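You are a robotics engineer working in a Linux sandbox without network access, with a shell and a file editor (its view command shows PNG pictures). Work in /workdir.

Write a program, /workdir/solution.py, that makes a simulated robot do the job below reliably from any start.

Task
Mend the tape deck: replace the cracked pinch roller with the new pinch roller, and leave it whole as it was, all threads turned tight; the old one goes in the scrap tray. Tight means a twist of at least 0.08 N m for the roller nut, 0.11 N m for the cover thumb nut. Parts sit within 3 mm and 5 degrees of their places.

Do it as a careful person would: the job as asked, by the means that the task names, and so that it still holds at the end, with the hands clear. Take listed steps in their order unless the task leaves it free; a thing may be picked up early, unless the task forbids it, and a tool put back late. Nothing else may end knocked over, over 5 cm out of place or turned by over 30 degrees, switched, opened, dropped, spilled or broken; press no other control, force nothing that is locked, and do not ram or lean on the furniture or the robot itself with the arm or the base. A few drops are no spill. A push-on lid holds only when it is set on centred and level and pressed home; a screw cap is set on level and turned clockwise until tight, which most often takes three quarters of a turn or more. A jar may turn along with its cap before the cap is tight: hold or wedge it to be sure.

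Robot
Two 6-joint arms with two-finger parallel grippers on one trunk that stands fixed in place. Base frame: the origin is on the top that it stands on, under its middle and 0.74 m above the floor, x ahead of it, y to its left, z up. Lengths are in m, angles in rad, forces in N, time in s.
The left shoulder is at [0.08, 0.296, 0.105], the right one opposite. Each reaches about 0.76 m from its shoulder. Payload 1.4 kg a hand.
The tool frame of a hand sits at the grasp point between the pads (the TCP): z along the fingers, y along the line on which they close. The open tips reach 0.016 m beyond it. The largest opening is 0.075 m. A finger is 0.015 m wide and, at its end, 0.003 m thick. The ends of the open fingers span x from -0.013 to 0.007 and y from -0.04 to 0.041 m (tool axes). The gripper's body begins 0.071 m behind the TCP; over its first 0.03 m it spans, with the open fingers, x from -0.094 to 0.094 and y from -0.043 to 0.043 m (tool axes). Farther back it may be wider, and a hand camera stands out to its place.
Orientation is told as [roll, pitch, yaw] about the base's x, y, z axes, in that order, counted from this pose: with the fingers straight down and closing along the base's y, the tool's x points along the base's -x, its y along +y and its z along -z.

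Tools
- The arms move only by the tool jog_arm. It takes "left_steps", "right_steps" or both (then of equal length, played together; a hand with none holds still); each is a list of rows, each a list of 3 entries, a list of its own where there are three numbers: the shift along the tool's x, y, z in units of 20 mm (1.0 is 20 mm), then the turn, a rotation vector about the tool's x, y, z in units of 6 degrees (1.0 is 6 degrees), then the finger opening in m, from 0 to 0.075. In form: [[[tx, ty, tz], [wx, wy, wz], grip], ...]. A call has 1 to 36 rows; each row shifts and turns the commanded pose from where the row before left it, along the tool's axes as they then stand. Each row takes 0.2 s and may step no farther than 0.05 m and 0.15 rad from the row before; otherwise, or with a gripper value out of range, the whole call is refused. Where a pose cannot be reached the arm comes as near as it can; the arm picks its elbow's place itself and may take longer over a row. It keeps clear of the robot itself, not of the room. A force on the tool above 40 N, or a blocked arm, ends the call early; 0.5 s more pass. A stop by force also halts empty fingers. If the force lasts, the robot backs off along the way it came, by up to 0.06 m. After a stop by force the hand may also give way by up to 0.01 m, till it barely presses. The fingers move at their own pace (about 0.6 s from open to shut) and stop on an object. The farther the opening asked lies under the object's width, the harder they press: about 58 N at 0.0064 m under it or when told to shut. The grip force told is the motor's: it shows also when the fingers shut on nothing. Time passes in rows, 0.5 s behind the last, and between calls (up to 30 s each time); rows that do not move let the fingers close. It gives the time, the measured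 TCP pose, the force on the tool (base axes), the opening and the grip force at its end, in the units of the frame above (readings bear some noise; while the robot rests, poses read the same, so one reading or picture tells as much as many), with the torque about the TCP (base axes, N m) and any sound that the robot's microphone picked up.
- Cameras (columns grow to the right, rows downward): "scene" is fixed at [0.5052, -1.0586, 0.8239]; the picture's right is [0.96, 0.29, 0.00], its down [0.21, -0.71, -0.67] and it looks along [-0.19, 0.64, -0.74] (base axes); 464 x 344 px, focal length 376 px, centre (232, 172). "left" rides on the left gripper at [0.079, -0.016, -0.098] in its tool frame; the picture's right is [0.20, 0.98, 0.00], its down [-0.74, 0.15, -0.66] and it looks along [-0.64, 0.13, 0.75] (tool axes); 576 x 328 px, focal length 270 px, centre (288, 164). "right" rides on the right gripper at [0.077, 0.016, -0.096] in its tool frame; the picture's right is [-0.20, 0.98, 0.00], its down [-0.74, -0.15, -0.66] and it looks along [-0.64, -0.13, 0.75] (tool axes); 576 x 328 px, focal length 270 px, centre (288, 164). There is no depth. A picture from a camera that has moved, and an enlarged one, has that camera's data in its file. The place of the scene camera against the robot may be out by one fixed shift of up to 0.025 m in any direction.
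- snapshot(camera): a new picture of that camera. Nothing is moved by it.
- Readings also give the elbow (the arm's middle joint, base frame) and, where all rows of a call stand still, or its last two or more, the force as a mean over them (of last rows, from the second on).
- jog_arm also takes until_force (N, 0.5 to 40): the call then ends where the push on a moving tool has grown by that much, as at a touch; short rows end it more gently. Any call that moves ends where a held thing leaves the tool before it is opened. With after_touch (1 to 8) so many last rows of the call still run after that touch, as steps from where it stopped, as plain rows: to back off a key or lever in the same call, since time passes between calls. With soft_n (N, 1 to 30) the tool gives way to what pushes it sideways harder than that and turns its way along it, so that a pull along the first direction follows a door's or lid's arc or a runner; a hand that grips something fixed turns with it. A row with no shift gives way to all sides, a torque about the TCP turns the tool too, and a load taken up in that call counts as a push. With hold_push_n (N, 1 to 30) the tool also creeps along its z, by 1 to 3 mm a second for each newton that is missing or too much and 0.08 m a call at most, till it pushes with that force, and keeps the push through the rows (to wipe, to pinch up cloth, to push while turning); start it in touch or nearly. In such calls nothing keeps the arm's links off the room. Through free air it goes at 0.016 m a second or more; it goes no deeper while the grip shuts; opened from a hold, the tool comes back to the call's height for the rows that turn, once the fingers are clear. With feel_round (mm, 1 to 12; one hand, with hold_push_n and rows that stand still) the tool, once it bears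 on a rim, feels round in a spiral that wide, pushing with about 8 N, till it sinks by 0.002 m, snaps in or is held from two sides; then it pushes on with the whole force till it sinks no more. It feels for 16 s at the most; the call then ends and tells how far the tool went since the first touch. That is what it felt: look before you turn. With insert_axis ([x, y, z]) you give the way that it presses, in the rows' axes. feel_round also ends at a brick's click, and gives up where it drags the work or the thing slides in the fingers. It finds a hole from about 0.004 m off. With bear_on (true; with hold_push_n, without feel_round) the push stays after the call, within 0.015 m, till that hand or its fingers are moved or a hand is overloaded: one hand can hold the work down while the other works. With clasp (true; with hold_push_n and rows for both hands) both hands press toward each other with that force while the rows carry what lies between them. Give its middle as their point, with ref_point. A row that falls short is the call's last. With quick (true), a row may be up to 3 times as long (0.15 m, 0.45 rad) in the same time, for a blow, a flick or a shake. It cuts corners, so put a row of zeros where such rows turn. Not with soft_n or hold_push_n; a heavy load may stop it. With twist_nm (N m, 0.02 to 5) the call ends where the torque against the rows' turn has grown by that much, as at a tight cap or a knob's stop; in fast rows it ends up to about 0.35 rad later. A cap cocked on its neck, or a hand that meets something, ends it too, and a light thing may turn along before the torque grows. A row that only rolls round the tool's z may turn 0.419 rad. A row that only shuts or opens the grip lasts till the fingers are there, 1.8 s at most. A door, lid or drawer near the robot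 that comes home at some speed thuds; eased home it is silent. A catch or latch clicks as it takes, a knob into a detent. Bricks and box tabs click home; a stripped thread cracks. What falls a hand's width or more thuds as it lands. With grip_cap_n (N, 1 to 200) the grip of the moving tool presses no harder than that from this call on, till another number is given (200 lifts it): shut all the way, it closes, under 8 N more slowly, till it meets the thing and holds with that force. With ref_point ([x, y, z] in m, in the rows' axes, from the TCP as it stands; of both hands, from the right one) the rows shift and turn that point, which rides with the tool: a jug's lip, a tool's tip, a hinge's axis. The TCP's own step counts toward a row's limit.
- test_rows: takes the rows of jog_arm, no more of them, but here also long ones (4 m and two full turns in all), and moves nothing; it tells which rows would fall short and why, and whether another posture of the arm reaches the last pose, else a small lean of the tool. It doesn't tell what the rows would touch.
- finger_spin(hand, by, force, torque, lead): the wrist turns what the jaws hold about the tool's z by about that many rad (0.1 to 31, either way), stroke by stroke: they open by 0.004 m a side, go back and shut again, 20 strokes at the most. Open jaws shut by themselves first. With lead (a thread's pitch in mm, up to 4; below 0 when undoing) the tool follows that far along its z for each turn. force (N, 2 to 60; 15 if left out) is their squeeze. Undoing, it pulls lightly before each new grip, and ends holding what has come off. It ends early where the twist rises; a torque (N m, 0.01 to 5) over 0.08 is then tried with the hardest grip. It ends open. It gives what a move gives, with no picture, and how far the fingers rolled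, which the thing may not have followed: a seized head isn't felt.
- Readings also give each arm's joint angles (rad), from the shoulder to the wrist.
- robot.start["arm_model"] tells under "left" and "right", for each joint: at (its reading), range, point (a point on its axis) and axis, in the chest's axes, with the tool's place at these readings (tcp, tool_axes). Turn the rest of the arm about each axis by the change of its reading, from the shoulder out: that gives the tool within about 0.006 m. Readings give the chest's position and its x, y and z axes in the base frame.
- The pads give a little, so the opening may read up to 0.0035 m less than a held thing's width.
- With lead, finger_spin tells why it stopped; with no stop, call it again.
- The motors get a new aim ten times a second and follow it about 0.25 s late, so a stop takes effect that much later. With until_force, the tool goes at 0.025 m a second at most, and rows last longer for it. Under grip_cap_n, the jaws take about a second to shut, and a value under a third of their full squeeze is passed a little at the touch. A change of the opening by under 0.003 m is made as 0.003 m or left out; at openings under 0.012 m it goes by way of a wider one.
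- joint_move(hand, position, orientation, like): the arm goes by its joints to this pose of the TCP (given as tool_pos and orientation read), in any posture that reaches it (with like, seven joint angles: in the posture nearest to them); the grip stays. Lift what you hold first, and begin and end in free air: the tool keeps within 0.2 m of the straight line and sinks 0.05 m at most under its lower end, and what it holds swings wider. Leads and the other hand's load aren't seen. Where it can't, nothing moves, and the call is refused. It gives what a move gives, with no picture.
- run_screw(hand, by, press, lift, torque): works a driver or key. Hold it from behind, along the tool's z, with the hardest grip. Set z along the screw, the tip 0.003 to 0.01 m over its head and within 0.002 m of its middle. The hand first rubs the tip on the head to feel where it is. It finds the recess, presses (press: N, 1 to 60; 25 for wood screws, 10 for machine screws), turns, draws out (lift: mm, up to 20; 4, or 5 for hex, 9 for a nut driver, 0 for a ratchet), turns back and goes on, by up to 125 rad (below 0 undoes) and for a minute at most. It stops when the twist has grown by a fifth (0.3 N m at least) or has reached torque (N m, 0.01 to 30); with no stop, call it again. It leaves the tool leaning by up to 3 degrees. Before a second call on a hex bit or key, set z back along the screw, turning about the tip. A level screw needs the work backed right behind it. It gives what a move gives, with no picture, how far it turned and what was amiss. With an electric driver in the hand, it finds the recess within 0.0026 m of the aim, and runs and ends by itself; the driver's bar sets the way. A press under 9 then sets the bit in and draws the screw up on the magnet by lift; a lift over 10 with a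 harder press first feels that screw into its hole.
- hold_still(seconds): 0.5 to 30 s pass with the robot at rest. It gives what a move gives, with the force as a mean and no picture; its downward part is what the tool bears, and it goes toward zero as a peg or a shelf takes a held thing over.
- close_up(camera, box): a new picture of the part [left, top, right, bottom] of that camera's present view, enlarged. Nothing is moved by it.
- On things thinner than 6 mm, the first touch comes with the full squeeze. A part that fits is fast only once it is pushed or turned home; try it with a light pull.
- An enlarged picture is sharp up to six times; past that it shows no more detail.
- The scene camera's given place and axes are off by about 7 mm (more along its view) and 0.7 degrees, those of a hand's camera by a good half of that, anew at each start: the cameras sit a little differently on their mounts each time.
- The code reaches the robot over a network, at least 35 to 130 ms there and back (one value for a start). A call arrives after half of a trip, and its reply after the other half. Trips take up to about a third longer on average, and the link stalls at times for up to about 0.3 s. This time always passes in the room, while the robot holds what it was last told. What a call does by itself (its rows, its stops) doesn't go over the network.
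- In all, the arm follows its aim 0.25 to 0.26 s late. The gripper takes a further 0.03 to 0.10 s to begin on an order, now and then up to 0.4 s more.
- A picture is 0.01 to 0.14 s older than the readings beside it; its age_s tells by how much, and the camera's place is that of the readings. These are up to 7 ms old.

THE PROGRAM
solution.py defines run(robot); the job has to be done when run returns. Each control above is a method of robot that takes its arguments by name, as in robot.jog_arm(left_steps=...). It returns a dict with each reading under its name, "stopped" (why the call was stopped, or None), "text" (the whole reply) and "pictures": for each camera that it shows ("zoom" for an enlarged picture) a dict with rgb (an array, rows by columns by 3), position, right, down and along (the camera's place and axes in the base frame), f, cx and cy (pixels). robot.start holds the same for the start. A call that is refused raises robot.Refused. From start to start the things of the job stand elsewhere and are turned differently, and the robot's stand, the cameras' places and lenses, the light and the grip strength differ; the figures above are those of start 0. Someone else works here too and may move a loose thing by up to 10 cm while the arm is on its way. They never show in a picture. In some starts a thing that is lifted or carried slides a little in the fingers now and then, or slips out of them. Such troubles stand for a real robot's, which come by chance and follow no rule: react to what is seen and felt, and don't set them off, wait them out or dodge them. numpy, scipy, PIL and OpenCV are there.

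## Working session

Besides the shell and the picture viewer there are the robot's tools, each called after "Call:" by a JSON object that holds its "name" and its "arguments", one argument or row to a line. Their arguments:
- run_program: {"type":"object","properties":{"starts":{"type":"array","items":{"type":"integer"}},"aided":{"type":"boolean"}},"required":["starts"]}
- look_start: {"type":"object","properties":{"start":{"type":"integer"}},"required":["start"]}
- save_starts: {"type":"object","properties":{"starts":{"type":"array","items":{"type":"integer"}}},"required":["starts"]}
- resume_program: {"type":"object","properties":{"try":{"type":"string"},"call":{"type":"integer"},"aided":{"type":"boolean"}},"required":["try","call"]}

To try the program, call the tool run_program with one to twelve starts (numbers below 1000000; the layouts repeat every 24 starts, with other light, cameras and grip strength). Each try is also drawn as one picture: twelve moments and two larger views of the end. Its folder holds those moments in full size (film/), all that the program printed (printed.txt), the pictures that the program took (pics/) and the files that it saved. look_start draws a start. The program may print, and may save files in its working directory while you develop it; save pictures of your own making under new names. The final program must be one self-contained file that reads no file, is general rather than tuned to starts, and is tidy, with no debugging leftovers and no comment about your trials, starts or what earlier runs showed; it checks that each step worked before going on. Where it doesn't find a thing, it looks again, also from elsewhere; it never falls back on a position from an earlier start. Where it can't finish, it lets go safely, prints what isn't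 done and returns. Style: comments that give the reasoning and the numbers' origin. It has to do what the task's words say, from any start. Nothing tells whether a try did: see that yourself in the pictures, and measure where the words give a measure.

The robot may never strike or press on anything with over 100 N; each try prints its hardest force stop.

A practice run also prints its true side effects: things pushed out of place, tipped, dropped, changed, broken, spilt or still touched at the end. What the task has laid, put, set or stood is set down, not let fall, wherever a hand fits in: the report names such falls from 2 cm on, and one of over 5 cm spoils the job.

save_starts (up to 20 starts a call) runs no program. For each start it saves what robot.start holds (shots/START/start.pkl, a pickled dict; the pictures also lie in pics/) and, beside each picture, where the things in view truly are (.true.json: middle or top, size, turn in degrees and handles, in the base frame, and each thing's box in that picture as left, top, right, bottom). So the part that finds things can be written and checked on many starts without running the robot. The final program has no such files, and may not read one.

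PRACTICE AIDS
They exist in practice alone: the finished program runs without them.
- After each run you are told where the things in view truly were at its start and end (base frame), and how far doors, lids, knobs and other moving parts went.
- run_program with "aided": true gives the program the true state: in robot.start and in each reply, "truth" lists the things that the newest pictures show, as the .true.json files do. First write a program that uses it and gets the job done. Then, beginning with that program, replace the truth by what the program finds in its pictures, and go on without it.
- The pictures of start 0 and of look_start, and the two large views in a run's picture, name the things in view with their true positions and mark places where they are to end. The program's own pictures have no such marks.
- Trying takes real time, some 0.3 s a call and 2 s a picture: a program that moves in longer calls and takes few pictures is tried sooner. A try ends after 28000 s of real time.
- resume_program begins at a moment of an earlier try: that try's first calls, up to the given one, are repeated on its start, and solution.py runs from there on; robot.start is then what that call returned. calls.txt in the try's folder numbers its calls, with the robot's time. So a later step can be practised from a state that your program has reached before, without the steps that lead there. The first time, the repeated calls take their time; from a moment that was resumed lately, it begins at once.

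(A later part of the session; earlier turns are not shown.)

```bash
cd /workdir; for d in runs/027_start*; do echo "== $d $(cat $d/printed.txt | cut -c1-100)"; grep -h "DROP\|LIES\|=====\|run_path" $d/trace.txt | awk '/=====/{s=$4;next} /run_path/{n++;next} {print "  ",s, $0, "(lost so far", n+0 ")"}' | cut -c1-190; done
```

```text
== runs/027_start72 EXC <run_path>.Failure: the left thumb nut does not run down its thread
   3 [144 322s] DROP right thumb nut at [ 63.8  63.7 138.5] (lost so far 1)
   3 [144 322s] LIES [('cover thumb ', [-53.0, 69.0, 75.0], 180), ('cover thumb ', [73.0, 62.0, 75.0], 0)] (lost so far 1)
   4 [161 352s] DROP head cover at [ 5.7 -0.8 96. ] (lost so far 2)
   4 [161 352s] LIES [('head cover', [4.0, 1.0, 91.0], 0), ('cover thumb ', [-53.0, 69.0, 76.0], 180), ('cover thumb ', [73.0, 62.0, 76.0], 0)] (lost so far 2)
   5 [245 542s] DROP roller nut at [ 28.3  -8.  132.1] (lost so far 4)
   5 [245 542s] LIES [('roller nut', [60.0, -7.0, 74.0], 180), ('cover thumb ', [-53.0, 69.0, 75.0], 180), ('cover thumb ', [73.0, 62.0, 75.0], 0)] (lost so far 4)
   6 [312 616s] DROP spacer at [ 16.6  -5.6 137.4] (lost so far 6)
   6 [312 616s] LIES [] (lost so far 6)
   7 [367 681s] DROP cracked roller at [ 21.1  -5.1 108.3] (lost so far 7)
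   7 [367 681s] LIES [] (lost so far 7)
   8 [411 748s] DROP new roller at [-305.9   45.4  139.3] (lost so far 8)
   8 [411 748s] LIES [('new pinch ro', [-295.0, 48.0, 8.0], 0)] (lost so far 8)
   9 [479 824s] DROP spacer at [117.5  66.  105.4] (lost so far 9)
   9 [479 824s] LIES [] (lost so far 9)
   12 [729 1158s] DROP left thumb nut at [-61.7  58.3 104.3] (lost so far 11)
   12 [729 1158s] LIES [('cover thumb ', [-53.0, 68.0, 76.0], 180), ('cover thumb ', [74.0, 62.0, 76.0], 0)] (lost so far 11)
== runs/027_start73 
   5 [233 502s] DROP roller nut at [ 12.2  -5.2 126.2] (lost so far 0)
   5 [233 502s] LIES [] (lost so far 0)
   7 [314 594s] DROP cracked roller at [ 15.7  -8.2 101.1] (lost so far 1)
   7 [314 594s] LIES [('new pinch ro', [-252.0, 33.0, 9.0], 0), ('roller nut', [112.0, -22.0, 76.0], 180), ('cracked pinc', [10.0, -15.0, 82.0], 0)] (lost so far 1)
   12 [797 1152s] DROP left thumb nut at [-71.8  53.1 118. ] (lost so far 8)
   12 [797 1152s] LIES [('cover thumb ', [-77.0, 50.0, 77.0], 0), ('cover thumb ', [55.0, 52.0, 77.0], 0)] (lost so far 8)
== runs/027_start74 
   5 [220 484s] DROP roller nut at [ 13.8  -4.6 123.1] (lost so far 0)
   5 [220 484s] LIES [('roller nut', [20.0, 7.0, 103.0], 0), ('cover thumb ', [-67.0, 71.0, 73.0], 0), ('cover thumb ', [63.0, 75.0, 73.0], 0)] (lost so far 0)
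   6 [258 530s] DROP spacer at [ 26.1   1.5 123. ] (lost so far 1)
   6 [258 530s] LIES [('nylon spacer', [20.0, 6.0, 88.0], 0)] (lost so far 1)
   7 [304 583s] DROP cracked roller at [ 16.1  -4.8 109.7] (lost so far 2)
   7 [304 583s] LIES [('new pinch ro', [-254.0, 61.0, 5.0], 0), ('roller nut', [119.0, -1.0, 72.0], 0), ('cracked pinc', [20.0, 5.0, 78.0], 0)] (lost so far 2)
   8 [348 649s] DROP new roller at [-263.7   47.4   90. ] (lost so far 3)
   8 [348 649s] LIES [('new pinch ro', [-253.0, 56.0, 5.0], 0)] (lost so far 3)
   9 [412 727s] DROP spacer at [ 12.9  -5.8 141.2] (lost so far 5)
   9 [412 727s] LIES [] (lost so far 5)
   13 [692 1156s] DROP right thumb nut at [58.3 60.3 94.8] (lost so far 6)
   13 [692 1156s] LIES [('cover thumb ', [-70.0, 8.0, 115.0], 0), ('cover thumb ', [63.0, 74.0, 74.0], 0)] (lost so far 6)
== runs/027_start75 EXC <run_path>.Failure: the left thumb nut was not found
   2 [76 164s] DROP left thumb nut at [-68.    2.1 135.3] (lost so far 0)
   2 [76 164s] LIES [('cover thumb ', [-79.0, -19.0, 122.0], 90), ('cover thumb ', [69.0, -3.0, 117.0], 0)] (lost so far 0)
== runs/027_start76 EXC <run_path>.Failure: the roller nut was not found
   5 [234 497s] DROP roller nut at [ 13.5  -5.1 124.2] (lost so far 0)
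   5 [234 497s] LIES [('roller nut', [16.0, -0.0, 105.0], 18), ('cover thumb ', [-67.0, 69.0, 74.0], 0), ('cover thumb ', [66.0, 70.0, 74.0], 0)] (lost so far 0)
== runs/027_start77 EXC <run_path>.Failure: the head cover is lost again and again
   2 [78 164s] DROP left thumb nut at [-66.3   3.8 144.5] (lost so far 0)
   2 [78 164s] LIES [('cover thumb ', [-83.0, -9.0, 123.0], 0), ('cover thumb ', [57.0, -8.0, 118.0], 0)] (lost so far 0)
   4 [182 360s] DROP head cover at [  0.6   2.2 106.1] (lost so far 1)
   4 [182 360s] LIES [('head cover', [-15.0, -11.0, 107.0], 0), ('cover thumb ', [-78.0, 56.0, 76.0], 0), ('cover thumb ', [52.0, 57.0, 76.0], 0)] (lost so far 1)
== runs/027_start78 EXC <run_path>.Failure: the left thumb nut is lost again and again
   5 [243 503s] DROP roller nut at [ 14.9  -5.2 136.3] (lost so far 0)
   5 [243 503s] LIES [('roller nut', [6.0, -21.0, 107.0], 0), ('cover thumb ', [-78.0, 47.0, 77.0], 0), ('cover thumb ', [51.0, 46.0, 77.0], 0)] (lost so far 0)
   7 [306 576s] DROP cracked roller at [ 21.5  -5.2 108.4] (lost so far 1)
   7 [306 576s] LIES [('new pinch ro', [-229.0, 144.0, 9.0], 0), ('roller nut', [105.0, -32.0, 76.0], 0), ('cracked pinc', [6.0, -22.0, 82.0], 0)] (lost so far 1)
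   8 [350 637s] DROP new roller at [-219.7  153.4   49.4] (lost so far 2)
   8 [350 637s] LIES [('new pinch ro', [-229.0, 146.0, 9.0], 0)] (lost so far 2)
   10 [439 731s] DROP roller nut at [ 17.5  -4.6 136.4] (lost so far 3)
   10 [439 731s] LIES [('roller nut', [40.0, -23.0, 76.0], 180), ('cover thumb ', [-78.0, 47.0, 77.0], 0), ('cover thumb ', [51.0, 46.0, 77.0], 0)] (lost so far 3)
   12 [641 1009s] DROP left thumb nut at [-72.   20.3 132.6] (lost so far 5)
   12 [641 1009s] LIES [('cover thumb ', [-78.0, 22.0, 77.0], 0), ('cover thumb ', [51.0, 46.0, 77.0], 0)] (lost so far 5)
== runs/027_start80 EXC <run_path>.Failure: the spacer was not found
   6 [248 525s] DROP spacer at [ 11.3 -10.2 122.2] (lost so far 0)
   6 [248 525s] LIES [('nylon spacer', [-5.0, -37.0, 78.0], 90)] (lost so far 0)
== runs/027_start82 
   4 [169 340s] DROP head cover at [ -7.1  -2.3 131.3] (lost so far 0)
   4 [169 340s] LIES [('head cover', [-5.0, -5.0, 92.0], 0), ('cover thumb ', [-72.0, 57.0, 77.0], 0), ('cover thumb ', [58.0, 59.0, 77.0], 0)] (lost so far 0)
   7 [292 571s] DROP cracked roller at [ 23.   -1.3 108.7] (lost so far 1)
   7 [292 571s] LIES [('new pinch ro', [-331.0, 83.0, 8.0], 0), ('roller nut', [111.0, -19.0, 75.0], 0), ('cracked pinc', [15.0, -9.0, 81.0], 0)] (lost so far 1)
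   8 [333 632s] DROP new roller at [-327.7   82.9   51.5] (lost so far 2)
   8 [333 632s] LIES [('new pinch ro', [-330.0, 83.0, 9.0], 0)] (lost so far 2)
   10 [412 716s] DROP roller nut at [108.2 -14.6 106.8] (lost so far 3)
   10 [412 716s] LIES [('roller nut', [109.0, -20.0, 76.0], 0), ('cover thumb ', [-72.0, 57.0, 77.0], 0), ('cover thumb ', [58.0, 59.0, 77.0], 0)] (lost so far 3)
   11 [531 915s] DROP head cover at [ -2.2 133.  158.7] (lost so far 4)
   11 [531 915s] LIES [('head cover', [-6.0, 131.0, 91.0], 0), ('cover thumb ', [-72.0, 57.0, 77.0], 0), ('cover thumb ', [58.0, 59.0, 77.0], 0)] (lost so far 4)
   13 [677 1168s] DROP right thumb nut at [ 61.1  63.  136.6] (lost so far 5)
   13 [677 1168s] LIES [('cover thumb ', [-74.0, -4.0, 118.0], 0), ('cover thumb ', [57.0, 55.0, 77.0], 0)] (lost so far 5)
== runs/027_start86 
   12 [487 872s] DROP left thumb nut at [-66.6  59.8 136.9] (lost so far 0)
   12 [487 872s] LIES [('cover thumb ', [-73.0, 57.0, 76.0], 0), ('cover thumb ', [57.0, 57.0, 76.0], 0)] (lost so far 0)
   13 [612 1075s] DROP right thumb nut at [ 60.3  52.5 105.9] (lost so far 1)
   13 [612 1075s] LIES [('cover thumb ', [-78.0, -6.0, 117.0], 0), ('cover thumb ', [53.0, 54.0, 76.0], 0)] (lost so far 1)
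== runs/027_start87 EXC <run_path>.Failure: the hand has no room at the roller nut
   3 [152 333s] DROP right thumb nut at [ 68.7  -0.2 135.3] (lost so far 0)
   3 [152 333s] LIES [('cover thumb ', [-62.0, 63.0, 74.0], 0), ('cover thumb ', [75.0, 0.0, 120.0], 0)] (lost so far 0)
   5 [258 548s] DROP roller nut at [ 18.6  -4.4 136.4] (lost so far 2)
   5 [258 548s] LIES [] (lost so far 2)
== runs/027_start94 EXC <run_path>.Failure: the left thumb nut sticks on its pin
   2 [72 166s] DROP left thumb nut at [-67.4   2.  134.6] (lost so far 0)
   2 [72 166s] LIES [('cover thumb ', [-75.0, 1.0, 119.0], 0), ('cover thumb ', [65.0, 2.0, 114.0], 0)] (lost so far 0)
```

```bash
cd /workdir && grep -n "held thing left\|thud\|heard" runs/027_start*/trace.txt | cut -c1-150; f(){ grep -v "^ \|^$\|pulse\|  look\|  search.* 0\.[0-4]\|  search.* -" | cut -c1-150; }; awk '/===== 2 /,/===== 3 /' runs/027_start72/trace.txt | f | tail -24;  awk '/===== 11 /,0' runs/027_start72/trace.txt | f | grep -v "back err\|fit left" | head -60
```

```text
runs/027_start72/trace.txt:49:[80 174s]    !! jog_arm {'stopped': 'stopped in row 12 (right hand): the held thing left the tool; the commanded pose is
runs/027_start72/trace.txt:151:[164 363s]    !! jog_arm {'stopped': 'stopped in row 9 (right hand): the held thing left the tool; the commanded pose i
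runs/027_start73/trace.txt:647:[652 919s]    !! jog_arm {'stopped': 'stopped in row 7 (right hand): the held thing left the tool; the commanded pose i
runs/027_start74/trace.txt:325:[367 677s]    !! jog_arm {'stopped': 'stopped in row 6 (right hand): the held thing left the tool; the commanded pose i
runs/027_start87/trace.txt:126:[172 365s]    !! jog_arm {'stopped': 'stopped in row 5 (right hand): the held thing left the tool; the commanded pose i
runs/027_start94/trace.txt:47:[74 174s]    !! jog_arm {'stopped': 'stopped in row 5 (right hand): the held thing left the tool; the commanded pose is 
[43 85s] turned 3.24 err [-1.4  0.8 -1.7] yaw 162.6 tilt [-0.   0.5] F -1.1 1.0 0.8 M -0.04 0.1 0.0 w 21.3 21.8
[45 91s] back err [ 0.6 -0.1 -1.5] yaw -92.8 tilt [-0.1 -0.2] F 1.3 -0.8 0.9 M -0.01 0.02 0.01 w 37.2 0.1
[47 98s] turned 3.95 err [ 0.   0.2 -1.9] yaw 162.3 tilt [0.2 0.3] F 0.2 2.5 1.8 M -0.06 0.04 -0.01 w 21.3 20.6
[49 104s] back err [ 1.  -0.5 -2.7] yaw -93.1 tilt [-0.  -0.1] F -0.4 0.3 0.1 M 0.0 0.0 -0.01 w 37.2 0.0
[52 112s] turned 4.66 err [-0.3  0.6 -0.1] yaw 162.2 tilt [-1.   0.1] F -1.0 0.0 1.3 M 0.0 0.07 -0.03 w 21.3 21.5
[54 118s] back err [-0.2 -0.6 -2.5] yaw -93.1 tilt [0.1 0.1] F -0.6 0.6 -0.3 M -0.02 0.02 -0.01 w 37.2 0.1
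[57 126s] turned 5.37 err [-0.2  0.2 -0.8] yaw 162.2 tilt [-0.8 -0.1] F 0.9 -0.2 1.5 M -0.04 0.07 0.0 w 21.3 21.6
[59 132s] back err [ 0.7 -0.7 -2. ] yaw -93.0 tilt [0.1 0.2] F -0.2 0.6 0.9 M 0.02 0.02 0.0 w 37.2 0.1
[62 140s] turned 6.08 err [ 0.6  0.1 -1. ] yaw 162.6 tilt [-0.3 -0.1] F -0.7 2.0 1.5 M -0.07 0.05 -0.03 w 21.3 21.4
[64 146s] back err [-0.4 -0.1 -1.8] yaw -93.1 tilt [ 0.2 -0.1] F -0.5 0.0 0.2 M -0.02 0.0 -0.03 w 37.2 0.0
[67 151s] pull 0.8 err [-0.1 -0.5  0.8] yaw -93.1 tilt [ 0.7 -1.9] F 2.1 -0.5 -3.7 M 0.16 0.09 0.01 w 21.3 21.1
[69 157s] turned 6.79 err [0.4 0.  0.7] yaw 162.2 tilt [-1.2  0.4] F 0.0 1.0 0.6 M 0.03 -0.01 0.01 w 21.3 20.8
[71 163s] back err [ 0.1  1.4 -2. ] yaw -93.1 tilt [-0.   0.3] F 0.0 0.3 -0.1 M 0.02 0.03 -0.04 w 37.2 0.0
[74 168s] pull 6.0 err [-1.  -0.1  6. ] yaw -92.9 tilt [ 0.5 -2.4] F -0.1 -0.4 0.2 M 0.0 -0.01 0.01 w 21.3 21.3
[75 169s] slid p [-69.5   0.8 143.7] yaw -93.0 tilt [-0.8  0.5] F 1.0 -0.8 -0.2 M -0.01 0.03 -0.03 w 21.3 21.6 [-0.7 -0.3 -2.3]
[78 169s] chose room 10 lean 1 roll 30
[80 174s]    !! jog_arm {'stopped': 'stopped in row 12 (right hand): the held thing left the tool; the commanded pose is now the measured one'}
[80 174s] LOST in travel
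<run_path>.Lost: the left thumb nut is lost
[80 174s] HUNT left thumb nut
[84 179s]   search left thumb nut 0.66 [-58.1  67.1  81.5]
[85 179s]   fit left thumb nut 0.58 45/78 [-58.8  65.7  68.4] d [-0.7 -1.4 -0.1] [-0.  0.  0.]
[85 179s] STATE s2 real 369
[85 179s] ===== 3 take off the right thumb nut
[693 1114s] ===== 11 put on the cover
[697 1119s]   fit head cover 0.99 165/174 [ -1.  132.8  67.9] d [ 0.  -0.1 -0.1] [-0.   0.   0.1]
[700 1125s] at head cover err [0.2 0.3 0. ] yaw 90.2 tilt [-0.1 -0.7] F -0.4 0.7 0.4 M 0.03 -0.02 -0.03 w 71.4 0.1
[702 1126s]   fit head cover 0.94 96/174 [ -1.  133.   67.8] d [-0.3  0.2 -0.1] [-0.  0.  0.]
[702 1126s] holds p [ -1.  133.4  90.2] yaw 90.1 tilt [-0.1 -0.6] F -0.7 -0.8 0.0 M 0.01 0.03 0.03 w 55.8 20.6 held [ 0.3  0.3 22.3]
[705 1132s]   fit head cover 0.69 70/174 [ 0.4  0.3 22.4] d [0. 0. 0.] [ 0.  0. -0.]
[707 1137s]   fit head cover 0.58 59/174 [ 0.3  0.3 22.4] d [-0.1 -0.   0.1] [ 0.  -0.  -0.1]
[707 1137s]   lined [1.3 0.2 1.2] [-0.  -0.3 -0.2]
[710 1139s]   fit head cover 0.57 58/174 [ 0.3  0.3 22.5] d [-0.  -0.   0.1] [ 0. -0. -0.]
[710 1139s]   lined [ 0.4 -0.1 -0.4] [-0.3  0.2 -0.2]
[711 1142s] sunk p [ -0.1   0.3 103.1] yaw 0.2 tilt [-0.9  1.4] F 0.4 -0.1 -0.1 M 0.01 0.03 0.01 w 55.8 21.0 [-1.2 -0.2 -4.4]
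[712 1144s] slid p [-0.4  0.4 90.9] yaw 0.2 tilt [-0.4 -0.2] F 1.1 0.4 -0.3 M 0.03 -0.01 0.03 w 55.8 20.8 [0.4 0.3 1.4]
[714 1145s]   fit head cover 0.76 94/174 [-0.4 -1.3 69.1] d [-0.6 -1.7  0.1] [ 0.  -0.   0.2]
[714 1145s] STATE s11 real 2267
[714 1145s] ===== 12 screw on the left thumb nut
[717 1145s] chose room 10 lean 0 roll 40
[721 1152s]   search left thumb nut 0.83 [-57.8  66.7  81.4]
[726 1157s] at left thumb nut err [0.3 0.3 0.2] yaw 87.4 tilt [-0.2 -0.6] F 0.0 0.3 -0.4 M 0.0 0.01 0.01 w 38.7 0.0
[729 1158s] holds p [-57.8  66.5  86.7] yaw 87.5 tilt [-0.2 -0.5] F 0.0 -1.6 -0.5 M 0.0 -0.02 0.01 w 21.9 21.5 held [ 0.9  0.3 18.3]
[729 1158s] DROP left thumb nut at [-61.7  58.3 104.3]
[729 1158s] LIES [('cover thumb ', [-53.0, 68.0, 76.0], 180), ('cover thumb ', [74.0, 62.0, 76.0], 0)]
[730 1166s]    !! jog_arm {'stopped': 'dropped by the harness'}
[730 1166s] LOST ar + 2 * MM), yaw))
<run_path>.Lost: the left thumb nut is lost
[730 1166s] HUNT left thumb nut
[734 1170s]   search left thumb nut 0.75 [-60.   64.1  81.5]
[738 1174s]   search left thumb nut 0.50 [ 37.5  26.  123.1]
[745 1182s]   search left thumb nut 0.89 [-60.   64.8  81.5]
[750 1186s]   search left thumb nut 0.91 [-60.1  64.5  81.5]
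[754 1191s]   search left thumb nut 0.72 [-59.2  65.3  81.5]
[758 1195s]   search left thumb nut 0.93 [-59.5  65.3  81.5]
[762 1199s]   search left thumb nut 0.72 [-60.6  64.7  81.5]
[766 1199s] chose room 10 lean 0 roll 30
[769 1205s]   search left thumb nut 0.79 [-60.   64.8  81.4]
[773 1209s] at left thumb nut err [-0.   0.   0.7] yaw 77.1 tilt [-0.2  0.2] F 0.7 -0.3 0.2 M -0.01 0.0 -0.02 w 36.9 0.1
[776 1211s] holds p [-60.1  63.7  87.3] yaw 77.2 tilt [-0.2  0.2] F -0.2 -0.1 -0.1 M -0.02 0.01 -0.03 w 21.3 21.8 held [-0.1 -0.  18.9]
[784 1218s]   lined [ 0.4 -1.2  0.3] [ 0.1  0.1 -0.1]
[788 1220s]   lined [ 0.2 -0.8  0.2] [ 0.2  0.1 -0.1]
[797 1228s]   lined [-0.3  0.1  0.1] [0.3 0.1 0.1]
[798 1230s] sunk p [-69.1   0.9 141.8] yaw 66.0 tilt [-0.2  0.6] F -0.5 0.5 3.4 M 0.01 -0.01 0.01 w 21.3 21.3 [ 0.1  0.1 -0.9]
[799 1232s] slid p [-70.1  -1.4 148. ] yaw 66.0 tilt [ 0.9 -0.2] F -0.2 0.3 -1.0 M 0.02 0.01 -0.03 w 21.3 22.1 [-0.6 -1.9  0.4]
[802 1234s]   lined [0.7 1.6 0.1] [ 0.2 -0.2  0.2]
[806 1236s]   lined [-0.3  0.2  0.4] [-0.2 -0.   0.2]
[807 1238s] sunk p [-69.    0.3 141.6] yaw 65.8 tilt [0.4 0.5] F -0.8 0.6 5.0 M 0.03 -0.05 0.0 w 21.3 22.3 [ 0.3 -0.2 -1.1]
[808 1240s] slid p [-70.8  -1.5 147.9] yaw 65.8 tilt [ 1.1 -0.3] F -0.4 -0.7 -0.7 M 0.03 0.02 -0.01 w 21.3 21.8 [-1.6 -1.6  0.2]
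[811 1242s]   lined [ 1.3  0.5 -0.5] [-0.  -0.2  0.2]
[815 1244s]   lined [-0.  -0.3 -0.2] [-0.2  0.2  0.2]
[816 1246s] sunk p [-68.1   0.4 141.9] yaw 65.8 tilt [0.3 0.7] F -0.3 0.6 3.5 M 0.03 -0.01 0.01 w 21.3 21.7 [ 1.2 -0.1 -0.8]
[817 1249s] slid p [-69.4  -0.7 147.8] yaw 65.8 tilt [ 1.1 -0.4] F -0.6 -0.4 -1.5 M 0.01 -0.04 -0.03 w 21.3 22.2 [-1.  -0.8  0.1]
[820 1250s]   lined [-0.4  0.8  0.9] [ 0.1 -0.1  0.1]
[824 1252s]   lined [-0.7  0.4  0.5] [-0.1  0.   0.1]
[827 1254s]   lined [0.4 0.2 0.6] [-0.3 -0.2  0.1]
[828 1256s] sunk p [-70.    0.5 141.9] yaw 65.7 tilt [0.5 0.9] F -0.4 -0.6 3.4 M 0.02 -0.05 -0.04 w 21.3 22.0 [-0.9  0.  -0.8]
[829 1258s] slid p [-71.2  -1.2 147.6] yaw 65.4 tilt [ 0.9 -0.3] F 0.0 0.1 0.1 M 0.02 0.01 0.02 w 21.3 21.9 [-0.8 -1.5 -0.1]
[832 1259s]   lined [0.5 0.1 0.3] [ 0.2 -0.1 -0.1]
[833 1262s] sunk p [-69.8  -1.  138.1] yaw 66.1 tilt [-0.7  1.5] F 0.8 0.4 -0.1 M 0.01 0.02 0.01 w 21.3 22.4 [-0.7 -1.8 -4.6]
[834 1263s] slid p [-71.   -2.2 131. ] yaw 66.2 tilt [ 1.  -0.3] F 0.1 -0.1 -0.9 M -0.01 -0.02 -0.01 w 21.3 22.3 [-0.6 -0.6 -1.5]
[837 1264s] LOST Traceback (most recent call last):
<run_path>.Lost: the left thumb nut is lost
[837 1264s] HUNT left thumb nut
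```

```bash
cd /workdir; ls; wc -l src/*.py
```

```text
__pycache__
dev
pics
runs
shots
solution.py
src
start0
tmp
  175 src/10_geometry.py
  193 src/20_edges.py
  144 src/30_shapes.py
  242 src/40_arm.py
  181 src/50_eyes.py
  559 src/60_job.py
   72 src/65_steps.py
 1566 total
```

```bash
cd /workdir; cat src/65_steps.py
```

```text
# ---------------------------------------------------------------- the job

class Job:
    """The steps of the leaflet. What comes off is parked on the deck, where its height is known."""

    def __init__(self, robot):
        self.cover = Cover()
        self.left_nut = Nut('left thumb nut', (11.0, 2.7), 13, (*STUDS[0], 110), 123, (-66, 64), 0.8)
        self.right_nut = Nut('right thumb nut', (11.0, 2.7), 13, (*STUDS[1], 110), 123, (66, 64), 0.8)
        self.roller_nut = Nut('roller nut', (11.5, 3.3), 11.3, (*SPINDLE, 93.7), 102, (118, -14), 1.0)
        self.spacer = Ring('spacer', (10.5, 3.4), 6.8, (*SPINDLE, 86.6), 102, (120, 72))
        self.old_roller = Ring('cracked roller', (16, 8.1), 13, (*SPINDLE, 73.5), 102, (-125, -10))
        self.new_roller = Ring('new roller', (16, 8.1, 3.3), 13, (*SPINDLE, 73.5), 102, (-125, -10))
        self.new_roller.place = None
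        self.hand = Hand(robot, self.cover, [self.left_nut, self.right_nut, self.roller_nut, self.spacer,
                                             self.old_roller, self.new_roller])

    def park(self, part):
        self.hand.shift(part, self.hand.set_down, lambda: np.linalg.norm(part.place[:3, 3] - part.berth) < 0.015)

    def scrap(self, part):
        self.hand.find_tray()
        self.hand.shift(part, self.hand.put_in_tray, lambda: self.hand.in_tray(part))

    def mount(self, part, yaw):
        self.hand.shift(part, lambda: self.hand.put_on(yaw),
                        lambda: part.on_pin() and part.place[2, 3] < part.rest + 2.5 * MM)

    def fasten(self, nut):
        """A nut that does not run down is taken off and started anew."""
        hand = self.hand
        for _ in range(4):
            self.mount(nut, hand.arm.easy_yaw(nut.home) + 30 * DEG)
            try:
                if hand.screw_on(nut):
                    return
                hand.take(nut)
            except Lost:
                hand.hunt(nut)
        raise Failure(f'the {nut.name} does not run down its thread')

    def steps(self):
        return [('find the deck', self.hand.find_deck),
                ('measure the arm against the deck', self.hand.calibrate),
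                ('take off the left thumb nut', lambda: self.park(self.left_nut)),
                ('take off the right thumb nut', lambda: self.park(self.right_nut)),
                ('take off the cover', lambda: self.park(self.cover)),
                ('take off the roller nut', lambda: self.park(self.roller_nut)),
                ('take off the spacer', lambda: self.park(self.spacer)),
                ('put the cracked roller in the scrap tray', lambda: self.scrap(self.old_roller)),
                ('put on the new roller', lambda: self.mount(self.new_roller, 90 * DEG)),
                ('put on the spacer', lambda: self.mount(self.spacer, 90 * DEG)),
                ('screw on the roller nut', lambda: self.fasten(self.roller_nut)),
                ('put on the cover', lambda: self.mount(self.cover, 0)),
                ('screw on the left thumb nut', lambda: self.fasten(self.left_nut)),
                ('screw on the right thumb nut', lambda: self.fasten(self.right_nut))]


def run(robot):
    job = Job(robot)
    steps = job.steps()
    try:
        while steps:
            steps[0][1]()
            del steps[0]
        print('The pinch roller is replaced, and all three nuts are tight.')
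    except (Failure, robot.Refused) as trouble:
        print(f'Stopped: {trouble}. Not done:', '; '.join(name for name, _ in steps))
    with suppress(robot.Refused):
        job.hand.retire()
```

```bash
cd /workdir; cat src/60_job.py | head -300
```

```text
# ---------------------------------------------------------------- handling things

class Hand:
    """Finds, takes, carries and puts the parts."""
    TRAVEL = 0.155      # the TCP's height at which fingers and a held ring pass over the studs
    CEILING = 0.19      # higher up, the wrist is at its end and the hand leans
    GAP = 0.015         # the fingers open this much wider than a thing
    # Places over the deck, with the wrist's roll in degrees, from which its edges show well.
    STATIONS = ((-0.07, 0, -50), (-0.07, 0, 50), (0.07, 0, 60), (0.07, 0, -50), (0, 0.09, -30))
    # Places over the deck and beside it from which the camera covers all that the arm can reach.
    LOOKOUTS = np.array([(-260, 70), (-240, 120), (-150, 60), (-70, 10), (-60, 110), (60, -10), (60, 110),
                         (150, 50), (130, -80), (0, -110)]) * MM

    def __init__(self, robot, cover, rings):
        self.robot, self.cover, self.rings = robot, cover, rings
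        self.arm = Arm(robot)
        self.eyes = Eyes(robot, self.arm, [cover, *rings])
        self.carried = None
        self.tray = None
        self.shunned = []       # poses that the hand did not get to

    # ------------------------------------------------------------ getting about

    def move(self, *poses, slack=0.0, **options):
        """A move that has to arrive, and to keep what it carries. Near its own body or a joint's
        end the robot may cut it short; it is then taken up again, slowly."""
        arm = self.arm
        played = arm.move(*poses, **options)
        for _ in range(2):
            if not played and not arm.reading['stopped']:
                played = arm.move(poses[-1], pace=6 * MM)
        self.check_hold()
        miss = np.linalg.norm((arm.pose() - poses[-1])[:3, 3])
        if miss > 6 * MM: show(arm, 'MISS', poses[-1])  # DEV
        # In free air the soft arm ends up to 11 mm off, and more when it is stretched out.
        if arm.reading['stopped'] or miss > max(slack, 11 * MM, 0.035 * arm.reach()):
            self.give_way(poses[-1])

    def give_way(self, target):
        """Stops pressing on what is in the way, rises a little, and shuns the target from now on."""
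        arm = self.arm
        self.shunned.append(target)
        arm.goal = arm.joints.copy()
        arm.move(raised(arm.pose(), np.clip(self.CEILING - arm.pose()[2, 3], 0, 0.015)), pace=5 * MM)
        raise Blocked('the hand is blocked')

    def check_hold(self):
        thing = self.carried
        if thing is not None and self.arm.opening < thing.width - 4 * MM:
            self.let_go()
            raise Lost(f'the {thing.name} is lost')

    def route(self, target):
        """Up, round the shoulder in an arc, so as to keep clear of the arm's own foot, and down."""
        arm = self.arm
        here, shoulder = arm.pose(arm.goal), arm.shoulder()
        height = max(self.TRAVEL, here[2, 3], target[2, 3])
        if np.linalg.norm(difference(target, here) / np.repeat([15 * MM, 10 * DEG], 3) * [1, 1, 0, 1, 1, 1]) < 1:
            height = max(here[2, 3], target[2, 3])
        ends = np.array([(np.linalg.norm((pose[:3, 3] - shoulder)[:2]), arm.easy_yaw(pose[:3, 3]),
                          wrapped(yaw_of(pose) - arm.easy_yaw(pose[:3, 3]))) for pose in (here, target)])
        count = int(np.max(np.abs(ends[1] - ends[0])[1:] / [25 * DEG, 100 * DEG])) + 1
        arc = [upright((*(shoulder[:2] + radius * np.array([np.cos(angle), np.sin(angle)])), height), angle + roll)
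               for radius, angle, roll in np.linspace(*ends, count + 1)[1:-1]]
        return [raised(here, height - here[2, 3]), *arc, raised(target, height - target[2, 3]), target]

    def travel(self, target, opening=None):
        """The fingers take a new opening only when they are up, clear of everything."""
        arm = self.arm
        up, *across, target = self.route(target)
        if up[2, 3] > arm.pose(arm.goal)[2, 3] + 3 * MM:
            self.move(up, pace=0.015)
        arm.regain()
        arm.grip = opening or arm.grip
        # The long cover's ends would dip in a fast swing.
        self.move(*across, **({'pace': 0.015, 'spin': 0.13} if self.carried is self.cover else {}))
        arm.recentre()
        if target[2, 3] < across[-1][2, 3] - 1 * MM:
            self.move(target, pace=0.012)

    def visit(self, target, opening=None):
        """Travels to a pose that can be done without; tells whether it got there."""
        try:
            self.travel(target, opening)
        except Blocked:
            return False
        return True

    def station(self, x, y, roll, height=TRAVEL):
        point = np.array([x, y, height])
        return upright(point, self.arm.easy_yaw(point) + roll * DEG)

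    def opening_for(self, thing):
        return min(thing.width + self.GAP, WIDE)

    def choose(self, poses, thing, floor, approach):
        """Of tool poses at a thing, the one with most room, up to 10 mm, from all that stands about
        and from the robot itself; approach(pose) is where the hand comes from."""
        arm = self.arm
        foot = [drum(0, 0, 50, 0, 52), drum(0, 0, 36, 0, 100), drum(0, 0, 20, 0, 400)]      # the trunk
        foot += [corners + [*arm.kinematics.points[0][:2], 0]
                 for corners in (drum(0, 0, 42, 0, 70), drum(0, 0, 58, 70, 140))]           # the shoulder
        around = [*OBSTACLES, *self.eyes.solids(but=thing), *(apply(inverse(arm.deck), corners) for corners in foot)]
        around = [Solid(corners) for corners in around if corners[:, 2].max() > floor + 3 * MM]
        hand = [Solid(corners) for corners in hand_bodies(self.opening_for(thing))]

        def cost(pose):
            """Leaning and rolling count against a pose, and so does having been blocked near it."""
            roll = wrapped(yaw_of(pose) - arm.easy_yaw(pose[:3, 3]))
            blocked = sum(np.linalg.norm(difference(pose, other) / np.repeat([0.05, 25 * DEG], 3)) < 1
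                          for other in self.shunned)
            return ((0.15 * lean_of(pose) + 0.005 * abs(roll)) / DEG + 10 * blocked) * MM

        def room(pose, least):
            """The slower checks are left out once the room is known to be under the least."""
            gap = min(part.gap(at, solid) for at in (pose, approach(pose)) for part in hand for solid in around)
            if gap < least or np.linalg.norm(difference(arm.reached(pose), pose)[3:]) > 2 * DEG:
                return -1
            return min(gap, arm.leeway([*self.route(approach(pose)), pose]) + 2 * MM)

        best, merit = None, -1
        for pose in sorted(poses, key=cost):
            least = max(merit + cost(pose), -1 * MM)
            if least < 10 * MM and (found := room(pose, least)) > least:
                best, merit = pose, found - cost(pose)
        if best is None:
            raise Failure(f'the hand has no room at the {thing.name}')
        log('chose room %.0f lean %.0f roll %.0f' % ((merit + cost(best)) / MM, lean_of(best) / DEG, wrapped(yaw_of(best) - arm.easy_yaw(best[:3, 3])) / DEG))  # DEV
        return best

    def yaws_at(self, point):
        return self.arm.easy_yaw(point) + np.arange(-110, 111, 10) * DEG

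    # ------------------------------------------------------------ finding

    def find_deck(self):
        """Till the wrist's offsets are known, the hand stays 10 mm higher than it travels later."""
        arm, eyes, height = self.arm, self.eyes, self.TRAVEL + 0.01
        arm.grip = WIDE
        arm.move(raised(arm.pose(), height - arm.pose()[2, 3]))
        for _ in range(3):
            scene, middle = eyes.snapshot('scene'), np.r_[arm.kinematics.points[0][:2] + [0.2, 0], 0.071]
            top = TopView(scene, inverse(scene.camera), middle, 0.7, 5 * MM)
            score, pose = top.find(DECK_PLAN, np.arange(0, 360, 4) * DEG)
            if score > 0.4:
                arm.deck = raised(pose, -pose[2, 3])
                # Over something dark a fingertip does not show; it is then looked at from elsewhere.
                poses = [self.station(*station, height) for station in ((0, 0, 0), *self.STATIONS)]
                if (any(self.visit(pose) and eyes.fit_fingers() for pose in poses)
                        and self.visit(poses[0]) and eyes.catch_deck(700)):
                    return
            # The arm may be hiding the deck: swing it aside and look again.
            arm.follow(np.linspace(arm.goal, [-1.2, *arm.goal[1:]], 15))
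        raise Failure('the tape deck was not found')

    def calibrate(self):
        """Pictures from poses that differ in place and roll tell the joints' offsets."""
        seen = sum(self.visit(self.station(*station)) and self.eyes.catch_deck(30) for station in self.STATIONS)
        log('offsets', self.arm.offsets / DEG)  # DEV
        if seen < 3:
            raise Failure('the deck is not seen well enough to work on it')

    def survey(self, near):
        """Takes pictures from one lookout after another, first those that face a point.
        Gives the middle of what each shows."""
        arm, views = self.arm, []
        for point in np.c_[self.LOOKOUTS, np.full(len(self.LOOKOUTS), self.TRAVEL)]:
            for yaw in arm.easy_yaw(point) + np.array([-40, 15, 70]) * DEG:
                views.append((point[:2] + 0.04 * np.array([np.cos(yaw), np.sin(yaw)]), upright(point, yaw)))
        for middle, pose in sorted(views, key=lambda view: np.linalg.norm(view[0] - near[:2])):
            opening = None if self.carried else 0.004       # shut fingers hide least
            if arm.leeway(self.route(pose)) > 0 and self.visit(pose, opening):
                self.eyes.look()
                yield middle

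    def floors(self, points, thing):
        """The height on which a thing would stand at each point; -1 where something else stands."""
        x, y = np.abs(points[..., 0]) / MM, points[..., 1] / MM
        floors = np.select([np.hypot(x - 88, y - 138) < 43, (x < 181) & (y > -46) & (y < 221), (x < 330) & (y > 250)],
                           [REEL_TOP * MM, DECK_TOP * MM, -1], 0)
        if thing is not self.cover:
            inside = np.all(np.abs(apply(inverse(self.cover.place), points)[..., :2]) < [0.086, 0.028], axis=2)
            floors[inside] = self.cover.place[2, 3] + self.cover.height
            others = [ring.place[:2, 3] for ring in self.rings if ring is not thing and ring.place is not None]
            for taken in others + [knob[:, :2].mean(0) for knob in KNOBS]:
                floors[np.linalg.norm(points[..., :2] - taken, axis=2) < 0.018] = -1
        return floors

    def hunt(self, thing):
        """Looks for a thing on its pin and on all that it may stand on."""
        eyes = self.eyes
        log('HUNT', thing.name)  # DEV
        # What has not been seen yet is sought on the arm's own side of the deck first.
        near = np.array([-0.3, 0.08, 0]) if thing.place is None else thing.place[:3, 3]
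        over_pin = upright((*thing.home[:2], self.TRAVEL), 90 * DEG)
        if np.linalg.norm(near[:2] - thing.home[:2]) < 0.03 and self.visit(over_pin, self.opening_for(thing)):
            eyes.look()
            if eyes.gauge(thing, np.linspace(thing.home[2], max(thing.tip - 2 * MM, thing.rest), 4)):
                return
        for middle in self.survey(near):
            heights = (0, DECK_TOP * MM, REEL_TOP * MM, self.cover.place[2, 3] + self.cover.height)
            finds = [eyes.search(thing, np.r_[middle, height], 0.26,
                                 lambda points: self.floors(points, thing) == height) for height in heights]
            for score, pose in sorted(finds, key=lambda find: -find[0]):
                if score > 0.5 and eyes.measure(thing, pose, least_share=0.55):
                    return
        raise Failure(f'the {thing.name} was not found')

    def find_tray(self):
        """The far side of the deck from the arm is searched first."""
        for middle in self.survey(np.array([0.3, 0.05]) if self.tray is None else self.tray[:2, 3]):
            score, pose = self.eyes.search_tray(middle, 0.3)
            if score > 1.2:
                self.tray = pose
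                return
        raise Failure('the scrap tray was not found')

    def sight(self, thing, reach=0.012):
        """Finds a thing near its place in the latest picture."""
        score, pose = self.eyes.search(thing, thing.place[:3, 3], reach)
        if not (score > 0.25 and self.eyes.measure(thing, pose)):
            raise Lost(f'the {thing.name} is lost')

    # ------------------------------------------------------------ taking

    def grasp(self, thing, yaw, lean=0.0):
        """The tool's pose for gripping. Leant about its closing line, the pads stay upright; they
        pinch 10 mm beyond the TCP, with their lowest corner as high as when the hand is upright."""
        tool = upright((0, 0, 0), yaw) @ frame(axes=turn([0, lean, 0]))
        lowest = apply(tool, np.vstack([FINGER_OUTER, FINGER_INNER]) * MM)[:, 2].min()
        offset = np.r_[-apply(tool, (0, 0, 0.01))[:2], thing.grip_height - 16.2 * MM - lowest]
        return frame(thing.place[:3, 3] + offset, tool[:3, :3])

    def reach_for(self, thing, yaw=None):
        """Brings the open fingers round a thing, at the yaw or else wherever there is room."""
        arm, point, lean = self.arm, thing.place[:3, 3], 0.0

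        def hover(pose):
            return backed(pose, thing.height + 0.018)       # from there the fingers do not hide it

        if thing is self.cover:
            yaw = heading(thing.place)
        elif yaw is None:
            ways = list(product(self.yaws_at(point), np.array([0, 15, -15, 30, -30, -40]) * DEG))
            poses = [self.grasp(thing, *way) for way in ways]
            best = self.choose(poses, thing, point[2], hover)
            yaw, lean = next(way for way, pose in zip(ways, poses) if pose is best)
        self.travel(hover(self.grasp(thing, yaw, lean)), self.opening_for(thing))
        self.eyes.look(refit=True)
        self.sight(thing)
        if thing is self.cover:
            yaw = heading(thing.place)
        thing.place = level(thing.place[:3, 3], yaw)
        target = self.grasp(thing, yaw, lean)
        self.move(backed(target, thing.height + 2 * MM), target, pace=0.008)
        if thing.place[2, 3] > 0.05:        # on the table the deck is too far to tell the pose better
            self.eyes.look()
        self.settle(target, 0.7 * MM, 2 * thing.yaw_within)
        show(arm, 'at ' + thing.name, target)  # DEV

    def settle(self, target, within, yaw_within):
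        self.arm.trim(target, within=within, yaw_within=yaw_within)
        if np.linalg.norm((self.arm.pose() - target)[:3, 3]) > 4 * MM:
            self.give_way(target)

    def close_on(self, thing, force=25):
        self.arm.set_grip(0, grip_cap_n=force)
        self.check_grip(thing)

    def check_grip(self, thing):
        if abs(self.arm.opening - thing.width) > 3.5 * MM:
            self.arm.set_grip(self.opening_for(thing))
            raise Lost(f'the {thing.name} is lost')

    def take(self, thing):
        """Grips a thing and notes how it sits in the hand, while it still stands level."""
        if isinstance(thing, Nut) and thing.on_pin():
            return self.unscrew(thing)
        # On the spindle, the capstan and the heads leave room for the fingers on one line only.
        self.reach_for(thing, 90 * DEG if thing.on_pin() and thing.home[2] < 0.09 else None)
        self.close_on(thing)
        if thing.place[2, 3] > 0.05:
            self.eyes.look()
        else:
            self.eyes.picture = self.eyes.snapshot()
        tool = self.arm.pose()
        thing.place[:2, 3] -= tool[:2, 1] * apply(inverse(tool), thing.place[:3, 3])[1]     # the fingers centre it
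        self.eyes.measure(thing)
        thing.held, self.carried = inverse(self.arm.pose()) @ thing.place, thing
        show(self.arm, 'holds', None, 'held', thing.held[:3, 3] / MM)  # DEV

    def holding_at(self, point, yaw):
        """The tool's pose that holds the carried thing level on the point."""
        return level(point, yaw) @ inverse(self.carried.held)

    def slide(self, height, pace=2.5 * MM):
        """Moves the carried thing straight along its pin; gives the height that its underside got to."""
        here = self.eyes.pose_of(self.carried)
```

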